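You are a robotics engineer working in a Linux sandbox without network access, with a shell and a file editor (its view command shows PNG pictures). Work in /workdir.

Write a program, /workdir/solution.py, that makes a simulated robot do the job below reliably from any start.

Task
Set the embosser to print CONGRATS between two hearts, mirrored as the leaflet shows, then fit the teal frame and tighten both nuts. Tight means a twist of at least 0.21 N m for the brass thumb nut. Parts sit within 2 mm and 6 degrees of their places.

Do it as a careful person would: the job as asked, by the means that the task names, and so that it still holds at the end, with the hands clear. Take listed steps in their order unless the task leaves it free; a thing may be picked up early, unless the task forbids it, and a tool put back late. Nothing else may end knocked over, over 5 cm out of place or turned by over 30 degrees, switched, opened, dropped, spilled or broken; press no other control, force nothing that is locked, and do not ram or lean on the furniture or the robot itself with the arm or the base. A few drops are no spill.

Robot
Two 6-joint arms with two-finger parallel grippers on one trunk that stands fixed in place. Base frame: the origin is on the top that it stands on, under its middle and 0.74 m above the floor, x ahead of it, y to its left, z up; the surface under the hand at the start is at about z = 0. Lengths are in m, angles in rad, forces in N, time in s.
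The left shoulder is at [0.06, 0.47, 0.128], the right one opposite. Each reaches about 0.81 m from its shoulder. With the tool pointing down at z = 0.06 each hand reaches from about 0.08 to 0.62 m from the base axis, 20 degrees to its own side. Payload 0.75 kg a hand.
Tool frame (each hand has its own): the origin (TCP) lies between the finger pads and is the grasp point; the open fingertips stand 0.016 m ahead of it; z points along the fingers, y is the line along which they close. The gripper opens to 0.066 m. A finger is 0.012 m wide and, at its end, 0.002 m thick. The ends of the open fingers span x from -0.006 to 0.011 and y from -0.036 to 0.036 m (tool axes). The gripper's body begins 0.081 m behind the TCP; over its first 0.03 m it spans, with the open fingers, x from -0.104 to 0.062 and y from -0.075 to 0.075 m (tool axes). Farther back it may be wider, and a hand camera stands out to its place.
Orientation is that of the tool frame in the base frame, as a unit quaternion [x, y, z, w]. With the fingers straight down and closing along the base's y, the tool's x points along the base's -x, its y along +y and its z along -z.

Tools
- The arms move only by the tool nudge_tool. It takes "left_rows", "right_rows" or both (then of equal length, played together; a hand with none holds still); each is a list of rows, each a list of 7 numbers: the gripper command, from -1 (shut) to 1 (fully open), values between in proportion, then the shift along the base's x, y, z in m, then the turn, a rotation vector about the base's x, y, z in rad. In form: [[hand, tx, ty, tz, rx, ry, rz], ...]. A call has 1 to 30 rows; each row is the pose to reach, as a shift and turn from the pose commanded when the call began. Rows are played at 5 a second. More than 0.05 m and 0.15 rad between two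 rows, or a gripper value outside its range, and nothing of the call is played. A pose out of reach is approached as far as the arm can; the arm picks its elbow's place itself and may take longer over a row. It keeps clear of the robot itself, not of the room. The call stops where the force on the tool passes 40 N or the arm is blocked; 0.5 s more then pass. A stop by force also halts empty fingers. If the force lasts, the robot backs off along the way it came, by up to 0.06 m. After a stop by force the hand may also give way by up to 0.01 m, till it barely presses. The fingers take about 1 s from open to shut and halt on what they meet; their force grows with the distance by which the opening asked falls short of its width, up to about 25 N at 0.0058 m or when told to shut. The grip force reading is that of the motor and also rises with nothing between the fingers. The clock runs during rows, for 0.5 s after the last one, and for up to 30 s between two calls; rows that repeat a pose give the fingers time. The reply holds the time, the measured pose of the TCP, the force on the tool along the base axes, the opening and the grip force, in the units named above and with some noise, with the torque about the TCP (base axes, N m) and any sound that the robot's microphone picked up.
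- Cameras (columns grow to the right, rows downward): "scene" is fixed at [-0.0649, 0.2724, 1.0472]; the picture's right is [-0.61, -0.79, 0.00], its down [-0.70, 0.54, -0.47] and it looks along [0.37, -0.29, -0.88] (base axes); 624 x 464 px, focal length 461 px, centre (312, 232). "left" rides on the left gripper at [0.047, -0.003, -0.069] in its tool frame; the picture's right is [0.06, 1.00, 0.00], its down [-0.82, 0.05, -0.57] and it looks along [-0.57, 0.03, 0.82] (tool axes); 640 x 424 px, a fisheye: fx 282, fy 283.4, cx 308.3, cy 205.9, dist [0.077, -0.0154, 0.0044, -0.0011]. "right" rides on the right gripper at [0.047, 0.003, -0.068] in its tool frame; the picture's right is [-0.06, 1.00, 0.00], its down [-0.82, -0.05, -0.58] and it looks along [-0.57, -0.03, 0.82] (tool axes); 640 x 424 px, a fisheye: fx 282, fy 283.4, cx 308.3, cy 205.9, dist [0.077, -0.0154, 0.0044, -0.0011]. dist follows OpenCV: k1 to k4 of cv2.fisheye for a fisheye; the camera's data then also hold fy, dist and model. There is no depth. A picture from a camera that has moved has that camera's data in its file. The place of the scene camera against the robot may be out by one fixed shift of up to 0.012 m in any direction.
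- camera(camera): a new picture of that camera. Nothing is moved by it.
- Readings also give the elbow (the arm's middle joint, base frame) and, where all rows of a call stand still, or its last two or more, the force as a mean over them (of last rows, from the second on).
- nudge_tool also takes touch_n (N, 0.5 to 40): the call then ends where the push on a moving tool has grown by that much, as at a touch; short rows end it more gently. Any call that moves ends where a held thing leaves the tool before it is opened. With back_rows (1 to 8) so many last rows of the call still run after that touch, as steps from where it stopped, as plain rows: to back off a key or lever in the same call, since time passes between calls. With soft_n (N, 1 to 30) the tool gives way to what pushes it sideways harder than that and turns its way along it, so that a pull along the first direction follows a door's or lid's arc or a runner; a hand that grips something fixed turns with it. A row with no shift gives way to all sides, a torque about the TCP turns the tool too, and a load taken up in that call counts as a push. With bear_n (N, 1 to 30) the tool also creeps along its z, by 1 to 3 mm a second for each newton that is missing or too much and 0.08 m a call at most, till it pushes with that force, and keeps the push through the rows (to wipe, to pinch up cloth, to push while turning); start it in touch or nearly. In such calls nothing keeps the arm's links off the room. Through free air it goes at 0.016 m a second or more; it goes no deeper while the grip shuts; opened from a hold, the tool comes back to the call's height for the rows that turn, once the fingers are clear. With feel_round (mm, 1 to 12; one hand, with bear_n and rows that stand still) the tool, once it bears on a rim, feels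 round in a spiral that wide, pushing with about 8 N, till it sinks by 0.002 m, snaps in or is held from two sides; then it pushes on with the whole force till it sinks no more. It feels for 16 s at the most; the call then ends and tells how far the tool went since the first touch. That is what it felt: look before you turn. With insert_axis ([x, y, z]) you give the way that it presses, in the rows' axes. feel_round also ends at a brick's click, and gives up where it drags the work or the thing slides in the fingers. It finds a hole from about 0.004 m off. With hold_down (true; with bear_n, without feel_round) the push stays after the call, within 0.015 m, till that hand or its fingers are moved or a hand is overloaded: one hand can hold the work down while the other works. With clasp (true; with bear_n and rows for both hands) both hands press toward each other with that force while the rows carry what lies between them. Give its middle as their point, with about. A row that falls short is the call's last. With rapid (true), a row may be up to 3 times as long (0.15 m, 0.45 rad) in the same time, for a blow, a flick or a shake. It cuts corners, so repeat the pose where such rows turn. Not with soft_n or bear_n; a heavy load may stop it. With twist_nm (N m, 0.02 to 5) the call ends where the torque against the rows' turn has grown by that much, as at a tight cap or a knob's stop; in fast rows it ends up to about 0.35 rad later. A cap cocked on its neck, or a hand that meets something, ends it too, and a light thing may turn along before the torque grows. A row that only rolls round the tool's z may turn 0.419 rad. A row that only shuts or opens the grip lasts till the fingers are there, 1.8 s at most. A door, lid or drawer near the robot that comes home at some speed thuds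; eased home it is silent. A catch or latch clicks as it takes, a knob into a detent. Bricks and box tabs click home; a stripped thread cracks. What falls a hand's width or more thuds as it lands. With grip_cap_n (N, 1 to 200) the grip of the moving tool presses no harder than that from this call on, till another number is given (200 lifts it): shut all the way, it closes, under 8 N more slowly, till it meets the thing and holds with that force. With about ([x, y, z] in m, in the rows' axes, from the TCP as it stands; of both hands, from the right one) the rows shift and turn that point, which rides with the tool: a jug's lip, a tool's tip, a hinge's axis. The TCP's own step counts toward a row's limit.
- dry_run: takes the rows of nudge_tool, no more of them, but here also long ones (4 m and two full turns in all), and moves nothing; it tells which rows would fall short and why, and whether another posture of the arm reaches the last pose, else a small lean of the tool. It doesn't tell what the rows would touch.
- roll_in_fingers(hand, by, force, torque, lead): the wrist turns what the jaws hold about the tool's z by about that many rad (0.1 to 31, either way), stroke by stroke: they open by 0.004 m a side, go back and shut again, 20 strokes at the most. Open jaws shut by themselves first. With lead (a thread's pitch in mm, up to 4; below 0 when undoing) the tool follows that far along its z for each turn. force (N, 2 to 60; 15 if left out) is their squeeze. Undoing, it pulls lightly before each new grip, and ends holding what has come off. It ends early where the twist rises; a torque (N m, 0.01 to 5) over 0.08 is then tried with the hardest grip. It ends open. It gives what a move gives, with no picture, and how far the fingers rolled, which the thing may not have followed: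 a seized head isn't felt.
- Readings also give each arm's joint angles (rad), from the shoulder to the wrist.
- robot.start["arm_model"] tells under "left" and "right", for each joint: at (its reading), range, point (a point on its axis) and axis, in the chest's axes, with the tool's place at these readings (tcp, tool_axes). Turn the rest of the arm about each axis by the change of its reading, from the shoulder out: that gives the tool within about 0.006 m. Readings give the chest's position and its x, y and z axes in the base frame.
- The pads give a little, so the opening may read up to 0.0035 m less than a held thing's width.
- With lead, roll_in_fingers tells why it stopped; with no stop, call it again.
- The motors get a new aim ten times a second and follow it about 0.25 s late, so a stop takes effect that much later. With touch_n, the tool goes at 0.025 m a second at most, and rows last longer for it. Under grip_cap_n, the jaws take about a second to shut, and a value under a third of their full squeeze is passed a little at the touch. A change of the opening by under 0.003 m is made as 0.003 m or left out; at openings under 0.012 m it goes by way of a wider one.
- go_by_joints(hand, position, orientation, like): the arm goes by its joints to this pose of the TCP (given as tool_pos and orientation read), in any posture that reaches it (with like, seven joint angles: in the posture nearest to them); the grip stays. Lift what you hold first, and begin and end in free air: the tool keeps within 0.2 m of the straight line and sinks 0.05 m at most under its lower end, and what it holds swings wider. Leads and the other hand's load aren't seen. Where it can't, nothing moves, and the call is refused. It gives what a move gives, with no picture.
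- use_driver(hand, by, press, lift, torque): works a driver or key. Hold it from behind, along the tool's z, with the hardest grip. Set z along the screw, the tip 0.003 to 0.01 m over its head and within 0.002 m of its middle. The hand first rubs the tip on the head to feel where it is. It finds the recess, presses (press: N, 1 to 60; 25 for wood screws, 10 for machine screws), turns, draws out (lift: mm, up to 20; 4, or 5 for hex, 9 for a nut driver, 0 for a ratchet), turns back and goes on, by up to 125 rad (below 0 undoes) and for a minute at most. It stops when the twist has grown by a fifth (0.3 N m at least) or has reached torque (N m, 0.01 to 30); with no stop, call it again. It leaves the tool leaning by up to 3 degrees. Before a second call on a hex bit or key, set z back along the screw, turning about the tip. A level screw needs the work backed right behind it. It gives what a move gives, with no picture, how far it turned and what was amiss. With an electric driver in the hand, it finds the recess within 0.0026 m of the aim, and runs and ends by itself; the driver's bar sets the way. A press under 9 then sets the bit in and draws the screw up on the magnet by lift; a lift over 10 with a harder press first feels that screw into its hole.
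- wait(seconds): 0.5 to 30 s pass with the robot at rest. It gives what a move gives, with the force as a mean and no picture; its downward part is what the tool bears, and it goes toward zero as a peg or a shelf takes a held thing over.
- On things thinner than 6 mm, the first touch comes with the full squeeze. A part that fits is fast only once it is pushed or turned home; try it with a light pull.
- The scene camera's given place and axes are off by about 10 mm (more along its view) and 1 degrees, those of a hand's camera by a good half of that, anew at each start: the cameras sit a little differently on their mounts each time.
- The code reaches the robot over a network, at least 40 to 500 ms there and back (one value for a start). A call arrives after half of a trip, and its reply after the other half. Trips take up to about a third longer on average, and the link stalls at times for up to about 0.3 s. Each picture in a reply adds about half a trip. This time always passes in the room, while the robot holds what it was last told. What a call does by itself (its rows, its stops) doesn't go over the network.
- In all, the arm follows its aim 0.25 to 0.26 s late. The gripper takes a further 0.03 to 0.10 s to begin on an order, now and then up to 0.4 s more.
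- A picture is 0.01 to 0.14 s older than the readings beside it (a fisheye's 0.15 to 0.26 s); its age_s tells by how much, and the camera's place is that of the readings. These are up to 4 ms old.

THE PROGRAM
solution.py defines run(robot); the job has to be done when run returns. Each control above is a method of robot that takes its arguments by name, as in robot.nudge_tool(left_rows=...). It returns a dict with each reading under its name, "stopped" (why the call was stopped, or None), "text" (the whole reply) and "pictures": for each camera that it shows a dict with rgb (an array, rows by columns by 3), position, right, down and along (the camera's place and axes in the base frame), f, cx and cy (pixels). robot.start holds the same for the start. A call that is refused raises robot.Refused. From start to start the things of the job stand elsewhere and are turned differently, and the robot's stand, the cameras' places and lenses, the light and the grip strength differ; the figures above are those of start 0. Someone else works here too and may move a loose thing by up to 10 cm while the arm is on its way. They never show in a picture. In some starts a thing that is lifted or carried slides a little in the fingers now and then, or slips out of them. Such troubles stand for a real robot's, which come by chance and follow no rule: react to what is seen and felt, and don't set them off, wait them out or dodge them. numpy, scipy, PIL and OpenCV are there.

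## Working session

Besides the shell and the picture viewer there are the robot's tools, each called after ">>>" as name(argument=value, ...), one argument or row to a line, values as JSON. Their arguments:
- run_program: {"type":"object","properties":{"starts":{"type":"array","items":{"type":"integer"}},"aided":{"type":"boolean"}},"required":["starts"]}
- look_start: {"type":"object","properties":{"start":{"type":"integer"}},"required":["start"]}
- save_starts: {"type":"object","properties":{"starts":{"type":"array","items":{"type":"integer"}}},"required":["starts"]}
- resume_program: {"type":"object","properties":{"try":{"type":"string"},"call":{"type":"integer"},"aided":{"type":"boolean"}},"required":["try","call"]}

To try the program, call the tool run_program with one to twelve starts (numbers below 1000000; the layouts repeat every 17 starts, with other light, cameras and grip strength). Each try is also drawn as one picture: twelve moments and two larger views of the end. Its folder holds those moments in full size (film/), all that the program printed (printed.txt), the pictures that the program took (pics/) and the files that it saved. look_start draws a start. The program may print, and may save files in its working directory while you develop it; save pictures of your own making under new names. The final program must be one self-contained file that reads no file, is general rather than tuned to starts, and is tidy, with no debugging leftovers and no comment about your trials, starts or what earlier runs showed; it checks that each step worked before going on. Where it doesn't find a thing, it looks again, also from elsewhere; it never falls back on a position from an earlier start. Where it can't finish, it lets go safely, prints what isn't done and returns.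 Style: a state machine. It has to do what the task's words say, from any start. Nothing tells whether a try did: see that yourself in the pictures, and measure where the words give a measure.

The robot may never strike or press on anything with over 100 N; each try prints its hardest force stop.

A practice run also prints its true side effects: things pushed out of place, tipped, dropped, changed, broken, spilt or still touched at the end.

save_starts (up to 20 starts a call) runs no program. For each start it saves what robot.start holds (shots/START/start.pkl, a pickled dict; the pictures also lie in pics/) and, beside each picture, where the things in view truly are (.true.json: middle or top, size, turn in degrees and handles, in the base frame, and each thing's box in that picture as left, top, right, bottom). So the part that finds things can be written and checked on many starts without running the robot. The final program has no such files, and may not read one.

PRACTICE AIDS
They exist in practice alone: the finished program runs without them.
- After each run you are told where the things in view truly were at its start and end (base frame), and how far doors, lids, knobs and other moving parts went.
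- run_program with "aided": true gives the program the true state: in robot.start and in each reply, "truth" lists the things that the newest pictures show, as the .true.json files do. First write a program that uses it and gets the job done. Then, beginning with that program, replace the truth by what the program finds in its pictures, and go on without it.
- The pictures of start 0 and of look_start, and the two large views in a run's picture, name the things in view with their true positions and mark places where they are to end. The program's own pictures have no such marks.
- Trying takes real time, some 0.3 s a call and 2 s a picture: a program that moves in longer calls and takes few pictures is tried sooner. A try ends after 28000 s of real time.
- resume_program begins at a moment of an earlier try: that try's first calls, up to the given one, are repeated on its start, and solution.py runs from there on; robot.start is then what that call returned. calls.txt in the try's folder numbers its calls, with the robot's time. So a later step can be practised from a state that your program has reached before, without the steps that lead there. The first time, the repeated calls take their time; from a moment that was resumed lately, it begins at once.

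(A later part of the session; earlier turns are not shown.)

```bash
cd /workdir; cat src/f_scene.py
```

```text
# ---------------------------------------------------------------- finding things

TABLE = np.array([[0.0, -0.7], [0.68, 0.32]])       # the part of the top that is searched
CELLS = np.stack(np.meshgrid(*[np.arange(*ends, 0.02) for ends in TABLE.T], [0.02], indexing="ij"), -1)[:, :, 0]
SLIDE = spread(*mm(0.5, 0.2, 2), 0.004, 0.008, 0.004)       # how a thing may move between the fingers
# the larger moves that are tried where a thing fits badly: each a step from its believed pose, and a doubt
SLIPS = [(np.eye(4), 4 * SLIDE + anyhow(1.5 * MM, 0.06))]
SHOVES = [(shift(x), on_table(3 * MM, 0.02)) for x in mm(0, -7, 7, -14, 14, -21, 21)]


def closeness(point, radius):
    return np.exp(-0.5 * np.sum((CELLS - point)[..., :2] ** 2, -1) / radius ** 2)


def corners(box):
    B, lo, hi = box
    return apply(B, list(itertools.product(*zip(lo, hi))))


class View:
    """A picture of a hand camera, with that hand's fingers masked out."""

    def __init__(self, arm, rgb):
        self.arm, self.photo = arm, Photo(rgb, arm.lens)
        hulls = [apply(arm.pose(), hull) for hull in finger_hulls(arm.opening)]
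        self.fingers = self.silhouette(hulls, 2)
        self.photo.clear &= ~self.fingers
        self.seen, self.attempts = set(), {}

    def misses(self, thing):
        """Whether the thing should have shown clearly, and did not."""
        fit = self.attempts.get(thing)
        return thing not in self.seen and fit is not None and len(fit.error) > 80 and fit.share < 0.4

    def eye(self):
        return self.arm.camera.position()

    def pixels(self, points):
        return self.arm.lens.project(apply(inv(self.arm.camera.pose()), points))

    def silhouette(self, hulls, margin):
        mask = np.zeros(self.arm.lens.shape, np.uint8)
        for hull in hulls:
            dense = np.linspace(hull[:, None], hull[None], 8).reshape(-1, 3)
            cv2.fillConvexPoly(mask, cv2.convexHull(np.round(self.pixels(dense)).astype(np.int32)), 1)
        return cv2.dilate(mask, np.ones((2 * margin + 1,) * 2, np.uint8)) > 0

    def sharpness(self, points):
        """Pixels to the millimetre on a level surface, along its foreshortened way."""
        way = self.eye() - points
        return self.arm.lens.f[0] * MM * way[..., 2] / np.sum(way ** 2, -1)

    def on_level(self, rays, z):
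        rays = rays @ self.arm.camera.pose()[:3, :3].T
        eye = self.eye()
        return eye + rays * ((z - eye[2]) / np.minimum(rays[..., 2:], -0.05))

    def blobs(self, channel, threshold, skip=None):
        """For each patch of colour: the rays of its core, and whether all of it is in sight."""
        value = cv2.GaussianBlur(self.photo.channels[channel], (0, 0), 0.8)
        clear = self.photo.clear if skip is None else self.photo.clear & ~skip
        inner = cv2.erode(clear.astype(np.uint8), np.ones((3, 3), np.uint8), borderValue=0) > 0
        count, labels, stats, _ = cv2.connectedComponentsWithStats(((value > threshold) & clear).astype(np.uint8))
        for label in np.flatnonzero(stats[1:, 4] > 25) + 1:
            u, v, w, h = stats[label, :4]
            window = np.s_[v:v + h, u:u + w]
            core = labels[window] == label
            core &= value[window] > 0.45 * np.percentile(value[window][core], 90)
            yield self.arm.lens.grid[window][core], bool(inner[window][core].all())

    def sweep(self, outline, low, high, yaws, cell):
        """The poses on the table, between two corners, at which the outline best agrees with the picture."""
        rows = outline.rows[outline.rows[:, 6:8].any(1)]
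        pad = math.ceil(np.linalg.norm(rows[:, :2], axis=1).max() / cell) + 1
        nx, ny = np.ceil(np.subtract(high, low) / cell).astype(int)
        grid = (np.moveaxis(np.mgrid[-pad:nx + pad, -pad:ny + pad, :1], 0, -1)[:, :, 0]) * cell + np.r_[low, 0]
        heights, slopes = rows[:, 2].round(2), {}
        for z in np.unique(heights):
            uv = self.pixels(grid + z * UP)
            slope = np.array(np.gradient(cv2.GaussianBlur(self.photo.sample("light", uv), (0, 0), 0.7)))
            slopes[z] = slope / (np.hypot(*slope) + 0.03) * self.photo.shows(uv)
        found = []
        for yaw in yaws:
            R, score = rot(UP * yaw), np.zeros((nx, ny), np.float32)
            for row, z in zip(rows, heights):
                i, j = np.round((R @ row[:3])[:2] / cell).astype(int) + pad
                rising, part = unit((R @ row[6:9])[:2]), slopes[z][:, i:i + nx, j:j + ny]
                score += rising[0] * part[0] + rising[1] * part[1]
            i, j = np.unravel_index(score.argmax(), score.shape)
            found.append((score[i, j], flat(low[0] + i * cell, low[1] + j * cell, yaw)))
        return [T for _, T in sorted(found, key=lambda entry: -entry[0])]


def extent(points):
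    """Middle, short side, long side and the long side's direction of the rectangle round some points."""
    middle, sides, angle = cv2.minAreaRect((points[:, :2] / MM).astype(np.float32))
    return mm(*middle), min(sides) * MM, max(sides) * MM, (angle + 90 * (sides[1] > sides[0])) * DEG


def across_the_table(T):
    """The same pose of a symmetric bar, with its x axis to the robot's right."""
    return T if T[1, 0] < 0 else T @ flat(0, 0, math.pi)


class Scene:
    """The things on the table, as the hand cameras have seen them."""

    YAWS = np.arange(48) * 7.5 * DEG

    def __init__(self, robot):
        self.belief = Belief()
        self.arms = [Arm(robot, side, self.belief) for side in ("right", "left")]
        self.glyphs = {letter: Glyph(letter) for letter in STROKES}
        self.templates = np.array([[standard(glyph.drawn(1.15 * Glyph.PATCH @ rot(UP * yaw) + glyph.middle))
                                    for yaw in self.YAWS] for glyph in self.glyphs.values()])
        self.nut_outline = nut_outline()
        self.rail = self.frame = self.leaflet = None
        self.parts = []                     # tiles and nuts
        self.clutter = []                   # boxes round other things that may stand tall
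        self.unseen = np.ones(CELLS.shape[:2])      # for each cell of the table: how likely it hides a part
        for arm in self.arms:
            self.measure_mount(arm, robot.start["pictures"][arm.side]["rgb"])

    def things(self):
        return [thing for thing in (self.rail, self.frame, self.leaflet, *self.parts) if thing]

    def loose(self):
        return [part for part in self.parts if part.carrier is None]

    def forget(self, thing):
        """The thing is not where it was believed to be, but it will not be far."""
        if thing in self.parts:
            self.parts.remove(thing)
        thing.put(flat(*thing.position()[:2], yaw_of(thing.pose())), on_table(0.01, 0.05))
        self.unseen += 10 * closeness(thing.position(), 0.07)

    def likeliest_hiding_place(self):
        """The middle of the stretch of table that most needs a look."""
        score = cv2.GaussianBlur(self.unseen, (0, 0), 2.2, borderType=cv2.BORDER_CONSTANT)
        target = CELLS.reshape(-1, 3)[score.argmax()]
        self.unseen *= 1 - 0.6 * closeness(target, 0.05)
        return target

    def pin_frame(self, home):
        """On its studs the frame has next to no play, and the countersinks of its holes show."""
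        self.frame.put(self.rail.pose() @ home, spread(*mm(0.3, 0.3, 0.1), 0.001, 0.0005, 0.002), self.rail)
        self.frame.outline = frame_outline(4.5 * MM)

    def doubt_heading(self, arm):
        """One arm alone cannot tell an error of its first joint from a turn of all things about that joint."""
        way, twist = np.eye(len(self.belief.cov))[arm.slot.start], arm.sensitivity()[:, arm.slot.start]
        for thing in self.things():
            way[thing.slot] = adjoint(inv(thing.pose())) @ twist
        self.belief.cov += (1.3 * DEG) ** 2 * np.outer(way, way)

    # -- following known things

    def measure_mount(self, arm, rgb):
        fingers = Thing(self.belief, "fingers", finger_outline(arm.opening), np.eye(4), anyhow(0.2 * MM, 0.002), arm)
        T, H = self.belief.expect(fingers, arm.camera)
        fit = fit_outline(Photo(rgb, arm.lens), fingers.outline, T, H @ self.belief.cov @ H.T, starts=500)
        if fit and fit.share > 0.5:
            self.belief.absorb(fingers, arm.camera, fit)

    def blockers(self, view, T, but=None):
        """The boxes of other things that may hide something at T, in its axes."""
        if but is not None and but.carrier is view.arm:
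            return []
        near = [thing for thing in self.things() if thing is not but and
                (thing not in self.parts or but not in self.parts or
                 np.linalg.norm(thing.position() - T[:3, 3]) < 0.12)]
        return moved_boxes([box for thing in near if thing is not self.rail for box in thing.boxes()], inv(T))

    def fit(self, view, thing, leap=np.eye(4), extra=0.0, starts=80):
        T, H = self.belief.expect(thing, view.arm.camera)
        cov = 2 * H @ self.belief.cov @ H.T + anyhow(0.15 * MM, 0.001) + extra
        blockers = self.blockers(view, thing.pose() @ leap, thing)
        return fit_outline(view.photo, thing.outline, T @ leap, cov, blockers, starts=starts)

    def track(self, view, thing, stray=0.0, leaps=(), share=0.55, count=30):
        """Measures a thing near where it is believed to be: it may have strayed a little, or made one of the leaps."""
        fit = self.fit(view, thing, extra=stray)
        if fit and (fit.share < 0.8 or fit.share_of(ACROSS, 1.0) < 0.5):
            to_beat = fit.count + 4
            for leap, cov in leaps:
                other = self.fit(view, thing, leap, cov)
                if other and other.count > to_beat and other.share > fit.share + 0.03:
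                    fit, stray, to_beat = other, cov, other.count
        view.attempts[thing] = fit
        if not fit or fit.share < share or fit.count < count:
            return
        T, H = self.belief.expect(thing, view.arm.camera)
        surprise = pose_to_step(inv(T) @ fit.T)
        if surprise @ np.linalg.solve(H @ self.belief.cov @ H.T + anyhow(0.15 * MM, 0.003), surprise) > 25:
            if thing is self.frame and thing.carrier is self.rail:
                self.rail.doubt(on_table(0.5 * MM + np.linalg.norm(surprise[:2]), 0.004 + abs(surprise[5])))
            elif np.any(stray):
                thing.doubt(stray + np.outer(surprise, surprise))
        self.belief.absorb(thing, view.arm.camera, fit)
        view.seen.add(thing)

    def observe(self, arm):
        """Takes a picture and brings everything that it shows up to date."""
        view = View(arm, arm.snap())
        for thing in self.things():
            if thing.carrier in self.arms:
                thing.doubt(SLIDE / 40)
                self.track(view, thing, SLIDE, SLIPS, share=0.62)
            elif thing in (self.rail, self.frame):
                self.track(view, thing, 0.0 if thing.carrier else on_table(2 * MM, 0.01), SHOVES)
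            elif thing.carrier and view.sharpness(thing.position()) > 1:
                thing.doubt(on_table(0.05 * MM, 0.002))
                self.track(view, thing, on_table(0.5 * MM, 0.02), share=0.62, count=20)
        if self.rail:
            self.find_parts(view)
        return view

    def _best_of(self, view, thing, guesses, cov, share, count):
        """Puts the thing at the guess that fits best, if any fits well."""
        before, fits = thing.pose(), []
        for guess in guesses:
            thing.put(guess, cov)
            fits.append((self.fit(view, thing, starts=300), guess))
        fits = [(fit, guess) for fit, guess in fits if fit and fit.share > share and fit.count > count]
        if not fits:
            thing.put(before, cov)
            return False
        fit, guess = max(fits, key=lambda entry: entry[0].count * entry[0].share)
        thing.put(guess, 4 * cov)
        self.belief.absorb(thing, view.arm.camera, fit)
        self.track(view, thing)
        return True

    # -- finding the large things

    def find_frame(self, view):
        guesses = []
        for rays, whole in view.blobs("teal", 0.3):
            middle, width, length, yaw = extent(view.on_level(rays, FRAME_HEIGHT))
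            if 0.03 < width < 0.085 and 0.22 < length < 0.42:
                slack = 0 if whole else max(0.32 - length, 0) / 2
                guesses += [across_the_table(flat(*middle, yaw) @ shift(x)) for x in {-slack, 0, slack}]
        frame = self.frame or Thing(self.belief, "frame", frame_outline(), np.eye(4), np.eye(6))
        if self._best_of(view, frame, guesses, on_table(0.02, 0.06), 0.65, 80):
            self.frame = frame
            return True
        return False

    def find_rail(self, view):
        rail = self.rail or Thing(self.belief, "rail", rail_outline(), np.eye(4), np.eye(6))
        best = view.sweep(rail.outline, (0.1, -0.5), (0.58, 0.2), np.arange(-120, -59, 2) * DEG, 2 * MM)[0]
        guesses = [best @ shift(k * POCKET_PITCH) for k in (-1, 0, 1)]
        if self._best_of(view, rail, guesses, on_table(3 * MM, 0.02), 0.65, 100):
            self.rail = rail
            return True
        return False

    def find_leaflet(self, view):
        leaflet = self.leaflet or Thing(self.belief, "leaflet", leaflet_outline(), np.eye(4), np.eye(6))
        behind = max(self.rail.position()[0], self.frame.position()[0]) + 0.025
        best = view.sweep(leaflet.outline, (behind, -0.45), (behind + 0.15, 0.15), np.arange(-102, -77, 2) * DEG, 4 * MM)
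        if self._best_of(view, leaflet, best[:1], spread(*mm(8, 4, 1), 0.03, 0.002, 0.02), 0.6, 45):
            self.leaflet = leaflet

    # -- finding tiles and nuts

    def _try_pose(self, view, outline, T, turn_sigma):
        """Fits a part that stands at about T; gives the fit and the pose that it finds."""
        camera = view.arm.camera.pose()
        reach = np.linalg.norm(T[:3, 3] - camera[:3, 3])
        cov = spread(*np.array([0.008, 0.008, 0.005]) * (reach + 0.08), 0.006, 0.006, turn_sigma)
        near = [box for thing in self.parts if 0.015 < np.linalg.norm(thing.position() - T[:3, 3]) < 0.07
                for box in thing.boxes()]
        fit = fit_outline(view.photo, outline, inv(camera) @ T, cov, moved_boxes(near, inv(T)), starts=12)
        return fit, fit and camera @ fit.T

    def _read_tile(self, view, points, z):
        middle = points.mean(0)
        scores = self.templates @ standard(view.photo.sample("red", view.pixels(middle + 1.15 * Glyph.PATCH)))
        best = None
        for index in np.argsort(-scores.max(1))[:3]:
            if scores[index].max() < max(0.55, scores.max() - 0.1):
                break
            glyph = list(self.glyphs.values())[index]
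            guess = flat(*middle[:2], self.YAWS[scores[index].argmax()], z) @ shift(*-glyph.middle)
            fit, T = self._try_pose(view, glyph.outline, guess, 0.12)
            if fit and glyph.letter == "O":
                fit, T = max((self._try_pose(view, glyph.outline, guess @ flat(0, 0, turn * DEG), 0.15)
                              for turn in range(0, 180, 22)), key=lambda entry: entry[0].count if entry[0] else 0)
            if fit and fit.share_of(BODY) > 0.3:
                likeness = glyph.likeness(view.photo, fit.T)
                if likeness > 0.75 and (best is None or likeness > best[0]):
                    best = likeness, glyph.letter, glyph.outline, fit, T
        return best

    def _read_nut(self, view, points, z):
        middle = extent(points)[0]
        fit, T = self._try_pose(view, self.nut_outline, flat(*middle, 0, z), 0.001)
        if not fit or fit.share_of(BODY) < 0.6:
            return None
        angles = np.arange(12) * 30 * DEG
        rings = mm(1.5, 8)[:, None, None] * np.stack([np.cos(angles), np.sin(angles), 0 * angles], 1) + NUT_HEIGHT * UP
        uv = view.arm.lens.project(apply(fit.T, rings))
        bore, face = np.median(view.photo.sample("brass", uv) + view.photo.sample("light", uv), 1)
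        return (fit.share, "nut", self.nut_outline, fit, T) if face - bore > 0.15 else None

    def _supports(self, view, ray, height):
        """The heights at which a part that is seen along this ray may stand."""
        heights = [0.0]
        for thing, top, half in ((self.rail, RAIL_TOP, mm(165, 32)), (self.frame, FRAME_HEIGHT, mm(163, 26))):
            if thing and thing.carrier not in self.arms:
                z = thing.position()[2] + top
                if np.all(np.abs(apply(inv(thing.pose()), view.on_level(ray, z + height))[:2]) < half):
                    heights += [z, POCKET_FLOOR] if thing is self.rail else [z, z + NUT_REST] if thing.carrier else [z]
        return heights

    def _in_plain_sight(self, view, points, but=None):
        boxes = [box for thing in self.things() if thing is not but for box in thing.boxes()] + self.clutter
        return view.photo.shows(view.pixels(points)) & ~hidden(points, view.eye(), boxes, 2 * MM)

    def find_parts(self, view):
        """Updates the loose tiles and nuts from a picture: new ones, moved ones and ones that have gone."""
        skip = view.silhouette([corners(box) for thing in self.things() if thing.carrier or thing is self.leaflet
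                                for box in thing.boxes() if thing is not self.frame or thing.carrier is view.arm], 2)
        missed = self.loose()
        for channel, threshold, height, (least, most), read in (("red", 0.16, 25.3 * MM, mm(7, 26), self._read_tile),
                                                               ("yellow or glare", 0.42, 12 * MM, mm(20, 48), self._read_nut)):
            for rays, whole in view.blobs(channel, threshold, skip):
                sightings = []
                for z in self._supports(view, rays.mean(0), height):
                    points = view.on_level(rays, z + height)
                    _, width, length, _ = extent(points)
                    sharpness = view.sharpness(points.mean(0))
                    if whole and least < width and length < most and sharpness > 0.6:
                        sightings.append(read(view, points, z))
                sightings = [sighting for sighting in sightings if sighting]
                if sightings:
                    part = self._note(view, *max(sightings, key=lambda entry: entry[0] + entry[3].share))
                    missed = [other for other in missed if other is not part]
        for part in missed:
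            box = part.pose(), mm(-14, -14, 18), mm(14, 14, 27)
            if view.sharpness(part.position()) > max(0.8, 0.7 * part.quality) and \
                    self._in_plain_sight(view, corners(box), part).all():
                patch = view.silhouette([corners(box)], 0)
                if part.kind != "nut" or np.sum(view.photo.channels["yellow"][patch] > 0.42) < 20:
                    self.forget(part)
        cells = CELLS.reshape(-1, 3)
        shown = np.all([self._in_plain_sight(view, cells + offset) for offset in
                        mm((17, 0, 8), (-17, 0, 8), (0, 17, 8), (0, -17, 8))], 0) & (view.sharpness(cells) > 0.7)
        self.unseen *= np.where(shown, 0.15, 1).reshape(self.unseen.shape)

    def _note(self, view, score, kind, outline, fit, T):
        quality = score * view.sharpness(T[:3, 3])
        known = [part for part in self.loose() if np.linalg.norm((part.position() - T[:3, 3])[:2]) < 0.014]
        part = known[0] if known else Thing(self.belief, kind, outline, T, np.eye(6))
        if not known:
            self.parts.append(part)
        period = 1e-3 if kind == "nut" else math.pi if kind in SAME_UPSIDE_DOWN else 2 * math.pi
        turn = round(yaw_of(inv(T) @ part.pose()) / period) * period
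        fit, T = fit.turned(turn), T @ flat(0, 0, turn)
        step = pose_to_step(inv(part.pose()) @ T)
        same = known and part.kind == kind and abs(step[5]) < 0.25
        if same and np.linalg.norm(step[:3]) < 2 * MM + 2 * MM / min(quality, part.quality):
            part.doubt(on_table(0.3 * MM, 0.02))
        elif quality > min(0.85 * part.quality, 1.2) or same:
            part.kind, part.outline, part.quality = kind, outline, 0.0
            z = T[2, 3] if T[2, 3] > 5 * MM else 0.0
            part.put(flat(*T[:2, 3], yaw_of(T), z), on_table(0.01, 0.2) + spread(0, 0, z / 10, 0, 0, 0))
        else:
            return part
        view.seen.add(part)
        part.quality = max(part.quality, quality)
        self.belief.absorb(part, view.arm.camera, fit)
        return part

    def find_clutter(self, view):
        skip = view.silhouette([corners(box) for box in self.leaflet.boxes()], 4) if self.leaflet else None
        for rays, _ in view.blobs("yellow", 0.33, skip):
            points = view.on_level(rays, 0.03)
            points = points[(view.eye()[2] - 0.03 > 0.65 * np.linalg.norm(points - view.eye(), axis=1)) &
                            np.all((points[:, :2] > TABLE[0]) & (points[:, :2] < TABLE[1]), 1)]
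            if len(points) > 50:
                middle, width, length, yaw = extent(points)
                if width > 0.04 and length > 0.06:
                    self.clutter.append((flat(*middle, yaw), np.array([-length / 2, -width / 2, 0]),
                                         np.array([length / 2, width / 2, 0.115])))
```

```bash
cd /workdir; cat src/e_arm.py src/g_plan.py
```

```text
# ---------------------------------------------------------------- the arms

DOWN = pose(np.diag([-1.0, 1.0, -1.0]))     # the tool pointing down, its camera towards the robot
FULL_OPENING, FULL_SQUEEZE = 66 * MM, 200


class Interrupted(Exception):
    """A move was stopped or fell far short."""


class Drive:
    """How an arm's joints trail their aims: by a sag under gravity, and by a play against the way they go.

    It is learnt from move to move, together with the offset between the true aim and the one reckoned here.
    """

    SAG = np.diag([0, 0.065, 0.029, 0.02, 0.03, 0]) + np.diag([0, -0.037, 0, 0, 0], 1)
    PLAY = np.array([4.6, 10.5, 7.6, 2.2, 1.7, 5.5]) * 1e-3
    SCATTER = np.array([1.2, 2.0, 1.5, 2.0, 2.2, 2.5]) * 1e-3
    WANDER = 0.75 * MM

    def __init__(self):
        self.bias, self.play = np.zeros(6), self.PLAY.copy()
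        self.cov = spread(*mm(3, 3, 3), 0.008, 0.008, 0.008, *self.SCATTER, *self.PLAY / 6)

    def lead(self, J, way=0):
        return self.SAG @ J[2] + self.bias + way * self.play

    def doubt_aim(self, sigma):
        self.cov[:6], self.cov[:, :6] = 0, 0
        self.cov[:6, :6] = anyhow(sigma, 3 * sigma)

    def learn(self, T, J, lag, way, travel):
        """Takes the lag after a free move; gives the change that the reckoned aim needs."""
        self.cov[6:12, 6:12] += spread(*self.SCATTER / 3) * min(0.02 + travel, 1)
        offset = np.linalg.solve(J, np.block([[np.eye(3), np.zeros((3, 3))], [np.zeros((3, 3)), T[:3, :3]]]))
        moved = way != 0
        H = np.hstack([offset, np.eye(6), np.diag(way)])[moved]
        noise = spread(*self.SCATTER[moved]) + self.WANDER ** 2 * H[:, :3] @ H[:, :3].T
        gain = self.cov @ H.T @ np.linalg.inv(H @ self.cov @ H.T + noise)
        change = gain @ (lag - self.lead(J, way))[moved]
        self.cov -= gain @ H @ self.cov
        self.bias += change[6:12]
        self.play += change[12:]
        return -offset @ change[:6]


class Arm:
    """One arm. Its true joint angles are the read ones plus an error that the cameras measure."""

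    JOINTS = [0, 1, 3, 4, 5, 6]
    SHOULDER, WRIST = [1], [3, 4, 5]
    WOBBLE = np.array([0.7, 0.9, 1.2, 2.0, 2.0, 2.0]) * 1e-3
    STRAIGHT_ELBOW = 0.5

    def __init__(self, robot, side, belief):
        self.robot, self.side, self.belief = robot, side, belief
        start, model = robot.start, robot.start["arm_model"][side]
        chest = pose(orthonormal(start["chest axes"]), start["chest position"])
        self.home = np.array(model["at"])[self.JOINTS]
        self.limits = np.array(model["range"])[self.JOINTS].T
        self.points = apply(chest, np.array(model["point"])[self.JOINTS])
        self.axes = unit(np.array(model["axis"])[self.JOINTS] @ chest[:3, :3].T)
        self.home_pose = chest @ pose(orthonormal(model["tool_axes"]), model["tcp"])
        self.shoulder = self.points[1]
        self.roll_way = np.eye(6)[5] * np.sign(self.axes[5] @ self.home_pose[:3, 2])

        self.error = np.zeros(12)           # a lasting part, and a part that changes with the posture
        belief.enrol(self, spread(*np.array([1.2, 1.2, 1.5, 3, 3, 4]) * DEG, *self.WOBBLE))
        picture = start["pictures"][side]
        self.lens = Lens(picture)
        given = pose(orthonormal([picture["right"], picture["down"], picture["along"]]), picture["position"])
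        self.camera = Thing(belief, "camera", None, inv(self.home_pose) @ given,
                            spread(*mm(4, 4, 7), 0.01, 0.01, 0.01), self)

        self.q = self.home.copy()
        self.opening, self.grip = start[f"{side}_opening"], 1.0
        self.drive, self.trim = Drive(), np.zeros(6)
        self.aim = self.q + self.drive.lead(self.jacobian(self.q)[1])

    # -- kinematics

    def chain(self, q):
        """The tool's pose, and the twist that each joint gives it."""
        R, p, twists = np.eye(3), np.zeros(3), np.zeros((2, 6, 3))
        for i, (axis, point, turn) in enumerate(zip(self.axes, self.points, q - self.home)):
            twists[0, i], twists[1, i] = R @ point + p, R @ axis
            R = R @ rot(axis * turn)
            p = twists[0, i] - R @ point
        return pose(R, p) @ self.home_pose, np.vstack([np.cross(twists[0], twists[1]).T, twists[1].T])

    def tool_at(self, q):
        return self.chain(q + self.error[:6] + self.error[6:])[0]

    def pose(self):
        return self.tool_at(self.q)

    def sensitivity(self):
        S = np.zeros((6, len(self.belief.cov)))
        S[:, self.slot] = np.tile(self.chain(self.q + self.error[:6] + self.error[6:])[1], 2)
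        return S

    def correct(self, step):
        self.error += step

    def jacobian(self, q):
        T, twists = self.chain(q)
        return T, adjoint(shift(*-T[:3, 3])) @ twists

    def _miss(self, q, T):
        now, J = self.jacobian(q)
        return gap(now, T), J

    def solve(self, T, near=None, roll_slack=0.0):
        """Joint readings that put the true tool at T, or None. The last joint may stop short by roll_slack."""
        error = self.error[:6] + self.error[6:]
        if near is None:
            way = T[:3, 3] - self.shoulder
            q = np.array([math.atan2(way[1], way[0]) * self.axes[0, 2], 0.2, 1.4, 0, 1.5, 0])
            q[5] = rotvec(self.chain(q)[0][:3, :3].T @ T[:3, :3])[2] * self.roll_way[5]
        else:
            q = near + error
        for _ in range(20):
            miss, J = self._miss(q, T)
            if np.abs(miss).max() < 1e-5:
                break
            step = np.linalg.solve(J.T @ J + 1e-6 * np.eye(6), J.T @ miss)
            q = q + step / max(1.0, np.abs(step).max() / 0.4)
        else:
            return None
        q = q - error
        if near is None:
            q[5] = wrap(q[5])
        allowed = q.clip(self.limits[0] + 0.06, self.limits[1] - 0.06)
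        if q[2] < self.STRAIGHT_ELBOW or np.any(np.abs(q - allowed) > [0, 0, 0, 0, 0, roll_slack]):
            return None
        return allowed

    def fine_step(self, now, goal):
        """The turns of shoulder and wrist that take a held pose to the goal's place and heading,
        and the shift and turn that the wrist contributes."""
        J = (adjoint(shift(*-now[:3, 3])) @ self.sensitivity()[:, self.slot])[[0, 1, 2, 5], :6]
        step = np.zeros(6)
        step[self.SHOULDER + self.WRIST] = np.linalg.solve(J[:, self.SHOULDER + self.WRIST], gap(now, goal)[[0, 1, 2, 5]])
        return step, J[:, self.WRIST] @ step[self.WRIST]

    # -- readings

    def read(self, reply):
        """Takes the joint angles that agree best with the read ones and with the read pose of the tool."""
        side = self.side
        q = np.array(reply[f"{side}_joint angles"])[self.JOINTS]
        miss, J = self._miss(q, pose(Rotation.from_quat(reply[f"{side}_orientation"]).as_matrix(),
                                     reply[f"{side}_tool_pos"]))
        weighted = J.T / np.square([0.1 * MM, 0.0008]).repeat(3)
        q = q + np.linalg.solve(weighted @ J + np.eye(6) / 0.0007 ** 2, weighted @ miss)
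        travel = np.abs(q - self.q) @ [1, 1, 1, 1, 1, 0.3]
        keep = math.exp(-travel / 0.5 - min(travel, 0.02))
        self.error[6:] *= keep
        self.belief.fade(slice(self.slot.start + 6, self.slot.stop), keep, (1 - keep ** 2) * spread(*self.WOBBLE))
        self.q, self.opening = q, reply[f"{side}_opening"]
        return reply

    def snap(self):
        return self.robot.camera(camera=self.side)["pictures"][self.side]["rgb"]

    # -- moves

    def lose_aim(self):
        """After a stop the robot aims so as to stay where it is."""
        self.aim = self.q + self.drive.lead(self.jacobian(self.q)[1])
        self.drive.doubt_aim(2.5 * MM)

    def _play(self, aims, **options):
        base, rows = self.chain(self.aim)[0], []
        for aim in aims:
            rows.append([self.grip, *gap(base, self.chain(aim)[0]).tolist()])
        reply = self.read(self.robot.nudge_tool(**{f"{self.side}_rows": rows}, **options))
        self.aim = aims[-1].copy()
        if reply["stopped"] or "out of reach" in reply["text"] or np.abs(self.aim - self.q).max() > 0.15:
            self.lose_aim()
            raise Interrupted(reply["stopped"] or f"the {self.side} arm fell short")
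        return reply

    def _drive(self, aims):
        steps = []
        for a, b in zip([self.aim] + aims, aims):
            step = gap(self.chain(a)[0], self.chain(b)[0])
            count = math.ceil(max(np.linalg.norm(step[:3]) / 0.045, np.linalg.norm(step[3:]) / 0.135, 1))
            steps += list(np.linspace(a, b, count + 1)[1:])
        steps += steps[-1:]
        for first in range(0, len(steps), 30):
            self._play(steps[first:first + 30])
            if self.grip == -1 and self.opening < 8 * MM:
                raise Interrupted("the fingers are empty")

    def _paced(self, knots, speed):
        """Joint angles along the knots, one for each row, easing in and out."""
        steps = [gap(self.chain(a)[0], self.chain(b)[0]) for a, b in zip(knots, knots[1:])]
        along = np.cumsum([0] + [max(np.linalg.norm(step[:3]) / (0.2 * speed), np.linalg.norm(step[3:]) / 0.11, 1e-6)
                                 for step in steps])
        count = math.ceil(along[-1] + min(4.0, 2 * along[-1]))
        pace = np.minimum(np.minimum(np.arange(1, count + 1) / 3, (np.arange(count, 0, -1) / 4) ** 1.5), 1)
        return np.stack([np.interp(np.cumsum(pace) / pace.sum() * along[-1], along, joint)
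                         for joint in np.transpose(knots)], 1)

    def follow(self, legs, speed=0.12, touching=False):
        """Goes through the legs, each a list of joint angles that leads on from the one before."""
        before, start, place, way, aims = self.q, self.q, self.q, np.zeros(6), []
        self.trim = np.zeros(6)
        for leg in legs:
            for q in self._paced([start, *leg], speed):
                driven = np.abs(q - place) > 0.0015
                way, place = np.where(driven, np.sign(q - place), way), np.where(driven, q, place)
                aims.append((q + self.drive.lead(self.jacobian(q)[1], way)).clip(*self.limits))
            start = leg[-1]
        if aims:
            self._drive(aims)
        if aims and not touching:
            travel = np.abs(self.q - before)
            self.aim += self.drive.learn(*self.jacobian(self.q), self.aim - self.q, way * (travel > 0.004), travel.sum())

    def turn_joints(self, step, joints):
        """Turns only the given joints. The others are aimed at the middle of their play, where they stay put.
        A joint leaps as it breaks loose, so a short turn takes a run-up."""
        way = np.zeros(6)
        way[joints] = np.sign(step[joints]) * (np.abs(step[joints]) > 0.0016)
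        step, before = step * (way != 0), self.q
        start = self.q + self.drive.lead(self.jacobian(self.q)[1], way) + self.trim
        goal = start + step
        short = (way != 0) & (np.abs(step) < 0.006) & np.isin(range(6), self.WRIST)
        start = np.where(short, goal - way * (0.01 + 2 * self.drive.play), start)
        self._drive([start] * (1 + short.any()) + [start + share * (goal - start) for share in (0.4, 0.75, 1)])
        if joints is self.WRIST:
            self.trim[joints] += np.clip((step - self.q + before) / 2, -0.003, 0.003)[joints]

    def straight(self, q_from, T, roll_slack=0.2):
        """A leg on which the tool goes straight to T, or None."""
        start = self.tool_at(q_from)
        step = gap(start, T)
        count = math.ceil(max(np.linalg.norm(step[:3]) / 0.015, np.linalg.norm(step[3:]) / 0.2, 1))
        leg = [q_from]
        for share in np.arange(1, count + 1) / count:
            leg.append(self.solve(pose(rot(step[3:] * share) @ start[:3, :3], start[:3, 3] + step[:3] * share),
                                  leg[-1], roll_slack))
            if leg[-1] is None:
                return None
        return leg[1:]

    def glide(self, T, speed=0.05, touching=False):
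        leg = self.straight(self.q, T)
        if leg is None:
            raise Interrupted(f"the {self.side} arm cannot reach")
        self.follow([leg], speed, touching)

    def settle(self, T, within, tries=3):
        for _ in range(tries):
            self.glide(T)
            if np.linalg.norm(gap(self.pose(), T)[:3]) < within:
                break

    def set_opening(self, opening):
        self.grip = float(np.clip(2 * opening / FULL_OPENING - 1, -1, 1))
        self._play([self.aim] * 2, grip_cap_n=FULL_SQUEEZE)

    def _sweep(self, step, pace):
        shares = np.linspace(0, 1, min(math.ceil(abs(step[5]) / pace), 24) + 1)[1:]
        return [self.aim + share * step for share in (*shares, 1, 1)]

    def roll(self, turn):
        """Rolls the last joint briskly, clockwise from behind."""
        self._play(self._sweep(turn * self.roll_way, 0.42), rapid=True)

    def screw(self, turn, pace, pitch, squeeze, twist):
        """Shuts the fingers and rolls them down a thread; tells whether the twist rose as far as given.
        Shutting and rolling are one call, so that the twist counts from nothing."""
        sink = turn / (2 * math.pi) * pitch / self.jacobian(self.q)[1][2, 1]
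        self.grip = -1.0
        try:
            self._play([self.aim] * 4 + self._sweep(turn * self.roll_way - sink * np.eye(6)[1], pace),
                       rapid=pace > 0.14, grip_cap_n=squeeze, twist_nm=twist)
        except Interrupted as stop:
            if "torque" not in str(stop):
                raise
            return True
        return False


# ---------------------------------------------------------------- keeping clear

PAGE = pose(rot(X_AXIS * (math.pi / 2 - PAGE_LEAN + 0.05)))
SOLID = {
    "rail": [(np.eye(4), mm(-162, -28, 0), mm(162, 28, 20))] +
            [(np.eye(4), mm(x - 4, -4, 0), mm(x + 4, 4, 42)) for x in (-143, 143)],
    "frame": [(np.eye(4), mm(-160, -22, 0), mm(160, 22, 10))],
    "nut": [(flat(0, 0, turn), mm(-13, -8, 0), mm(13, 8, 18)) for turn in np.arange(4) * math.pi / 4],
    # with the leaflet go the wall behind it and the leaflets of the next workplaces
    "leaflet": [(PAGE, mm(a, -30, -150), mm(b, 315, 0)) for a, b in ((-213, 213), (420, 950), (-950, -420))] +
               [(np.eye(4), mm(-1200, 185, 0), mm(1200, 500, 900))],
}
TILE_SOLID = [(np.eye(4), mm(-8.8, -9.5, 0), mm(8.8, 9.5, 26)), (np.eye(4), *TILE_BOXES[1])]
HAND_SOLID = [(np.eye(4), mm(-104, -75, -260), mm(62, 75, -81)), (np.eye(4), mm(-25, -60, -81), mm(62, 60, -40)),
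              (np.eye(4), mm(-21, -45, -40), mm(19, 45, 16))]


def hand_points(opening):
    """Points on the skin of the fingers, the camera and the gripper's body, in the tool frame."""
    points = [np.linspace(hull, np.roll(hull, 1, 0), 7).reshape(-1, 3) for hull in finger_hulls(opening)]
    for xs, ys, zs in (((35, 62), (-15, 15), (-55,)), ((-35, 0, 35), range(-75, 76, 25), (-81, -115)),
                       ((-104, -70, 62), (-35, 0, 35), (-81, -115)), ((-50, 50), (-50, 50), (-160, -210))):
        points.append(mm(*itertools.product(xs, ys, zs)))
    return np.vstack(points)


def leaning(towards, angle):
    """The turn that leans a downward tool so that it points that far towards a level direction."""
    return pose(rot(np.cross(unit([*towards[:2], 0]), UP) * angle))


class Room:
    """The boxes that a hand, and what it holds, has to keep clear of. Alone: the other hand will be out of the way."""

    def __init__(self, scene, arm, but=(), alone=False):
        boxes = [(np.eye(4), mm(-48, -48, 0), mm(48, 48, 95)), (np.eye(4), mm(-45, -30, 0), mm(25, 45, 600))]
        for other in scene.arms:
            for turn in (0, math.pi / 4):
                base = flat(*other.shoulder[:2], turn)
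                boxes += [(base, mm(-95, -40, 0), mm(95, 40, 20)), (base, mm(-40, -95, 0), mm(40, 95, 20)),
                          (base, mm(-45, -45, 0), mm(45, 45, 200))]
            if other is not arm and not alone:
                boxes += moved_boxes(HAND_SOLID, other.pose())
        held = [thing for thing in scene.things() if thing.carrier is arm]
        for thing in scene.things():
            if thing not in held and thing not in but:
                boxes += moved_boxes(SOLID.get(thing.kind, TILE_SOLID), thing.pose())
        boxes += scene.clutter
        self.arm = arm
        self.back = np.array([inv(B) for B, _, _ in boxes])
        self.middle = np.array([(lo + hi) / 2 for _, lo, hi in boxes])
        self.half = np.array([(hi - lo) / 2 for _, lo, hi in boxes])
        self.load = np.zeros((0, 3))
        for thing in held:
            for box in moved_boxes(SOLID.get(thing.kind, TILE_SOLID), thing.local):
                ends = corners(box)
                self.load = np.vstack([self.load, *np.linspace(ends[:4], ends[4:], 40 if thing is scene.frame else 2)])

    def distances(self, points):
        local = np.einsum("bij,nj->bni", self.back[:, :3, :3], points) + self.back[:, None, :3, 3]
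        beyond = np.abs(local - self.middle[:, None]) - self.half[:, None]
        return (np.linalg.norm(np.maximum(beyond, 0), axis=2) + np.minimum(beyond.max(2), 0)).min(0)

    def clearance(self, poses, opening, floor=-0.02):
        """The least distance of the hand and its load from the boxes, and from a level floor."""
        skin = np.vstack([hand_points(opening), self.load])
        return min(min(self.distances(points).min(), points[:, 2].min() - floor)
                   for points in (apply(T, skin) for T in poses))

    def lifted(self, q, rise, pull=0.0):
        """The joints with the tool raised, and drawn towards the shoulder; at full stretch the shoulder alone lifts."""
        T = self.arm.tool_at(q)
        way = (T[:3, 3] - self.arm.shoulder) * (1, 1, 0)
        pull = min(pull, max(np.linalg.norm(way) - 0.2, 0))
        raised = self.arm.solve(shift(*(rise * UP - pull * unit(way))) @ T, q, 0.2)
        if raised is None:
            turn = np.array([0, rise / np.linalg.norm(way), 0, 0, 0, 0])
            raised = max(q + turn, q - turn, key=lambda joints: self.arm.tool_at(joints)[2, 3])
        return raised

    def route(self, goal, opening):
        """Legs from where the arm is to the goal: the lowest way that stays well clear."""
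        arm, best = self.arm, None
        ends = [arm.tool_at(q) for q in (arm.q, goal)]
        enough = min(0.012, self.clearance(ends, opening, LETTER_TOP) - 0.001)
        lowest = min(T[2, 3] for T in ends)
        for level, pull in itertools.product(lowest + np.array([0, 0.02, 0.045, 0.08, 0.13, 0.2]), (0, 0.07, 0.15)):
            up, over = [self.lifted(q, max(level - T[2, 3], 0), pull) for q, T in zip((arm.q, goal), ends)]
            stations = [arm.q, up, over, goal]
            path = [q for a, b in zip(stations, stations[1:])
                    for q in np.linspace(a, b, 2 + int(np.abs(b - a) @ [25, 25, 20, 10, 10, 5]))[1:]]
            clearance = self.clearance([arm.tool_at(q) for q in path], opening, LETTER_TOP)
            if best is None or clearance > best[0] + 0.002:
                best = clearance, stations
            if clearance >= enough:
                break
        stations = best[1]
        return [list(np.linspace(a, b, 5)[1:]) for a, b in zip(stations, stations[1:]) if np.abs(b - a).max() > 1e-4]

    def vantage(self, target, distance, yaws):
        """Joints at which the camera sees the target above the fingertips, as nearly from above as can be."""
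        arm = self.arm
        sight = unit([-math.sin(12 * DEG), 0, math.cos(12 * DEG)])
        for farther, lean, yaw in itertools.product((1, 1.2, 1.45), np.arange(0, 41, 10) * DEG, yaws):
            T = leaning(target - arm.shoulder, lean) @ flat(0, 0, yaw) @ DOWN @ pose(rot(Y_AXIS * 8 * DEG))
            T[:3, 3] = target - T[:3, :3] @ (arm.camera.local[:3, 3] + sight * distance * farther)
            q = arm.solve(T)
            if q is not None and np.linalg.norm((T[:3, 3] - arm.shoulder)[:2]) > 0.16 and \
                    self.clearance([T], FULL_OPENING) > 0.025:
                return q
        return None
```

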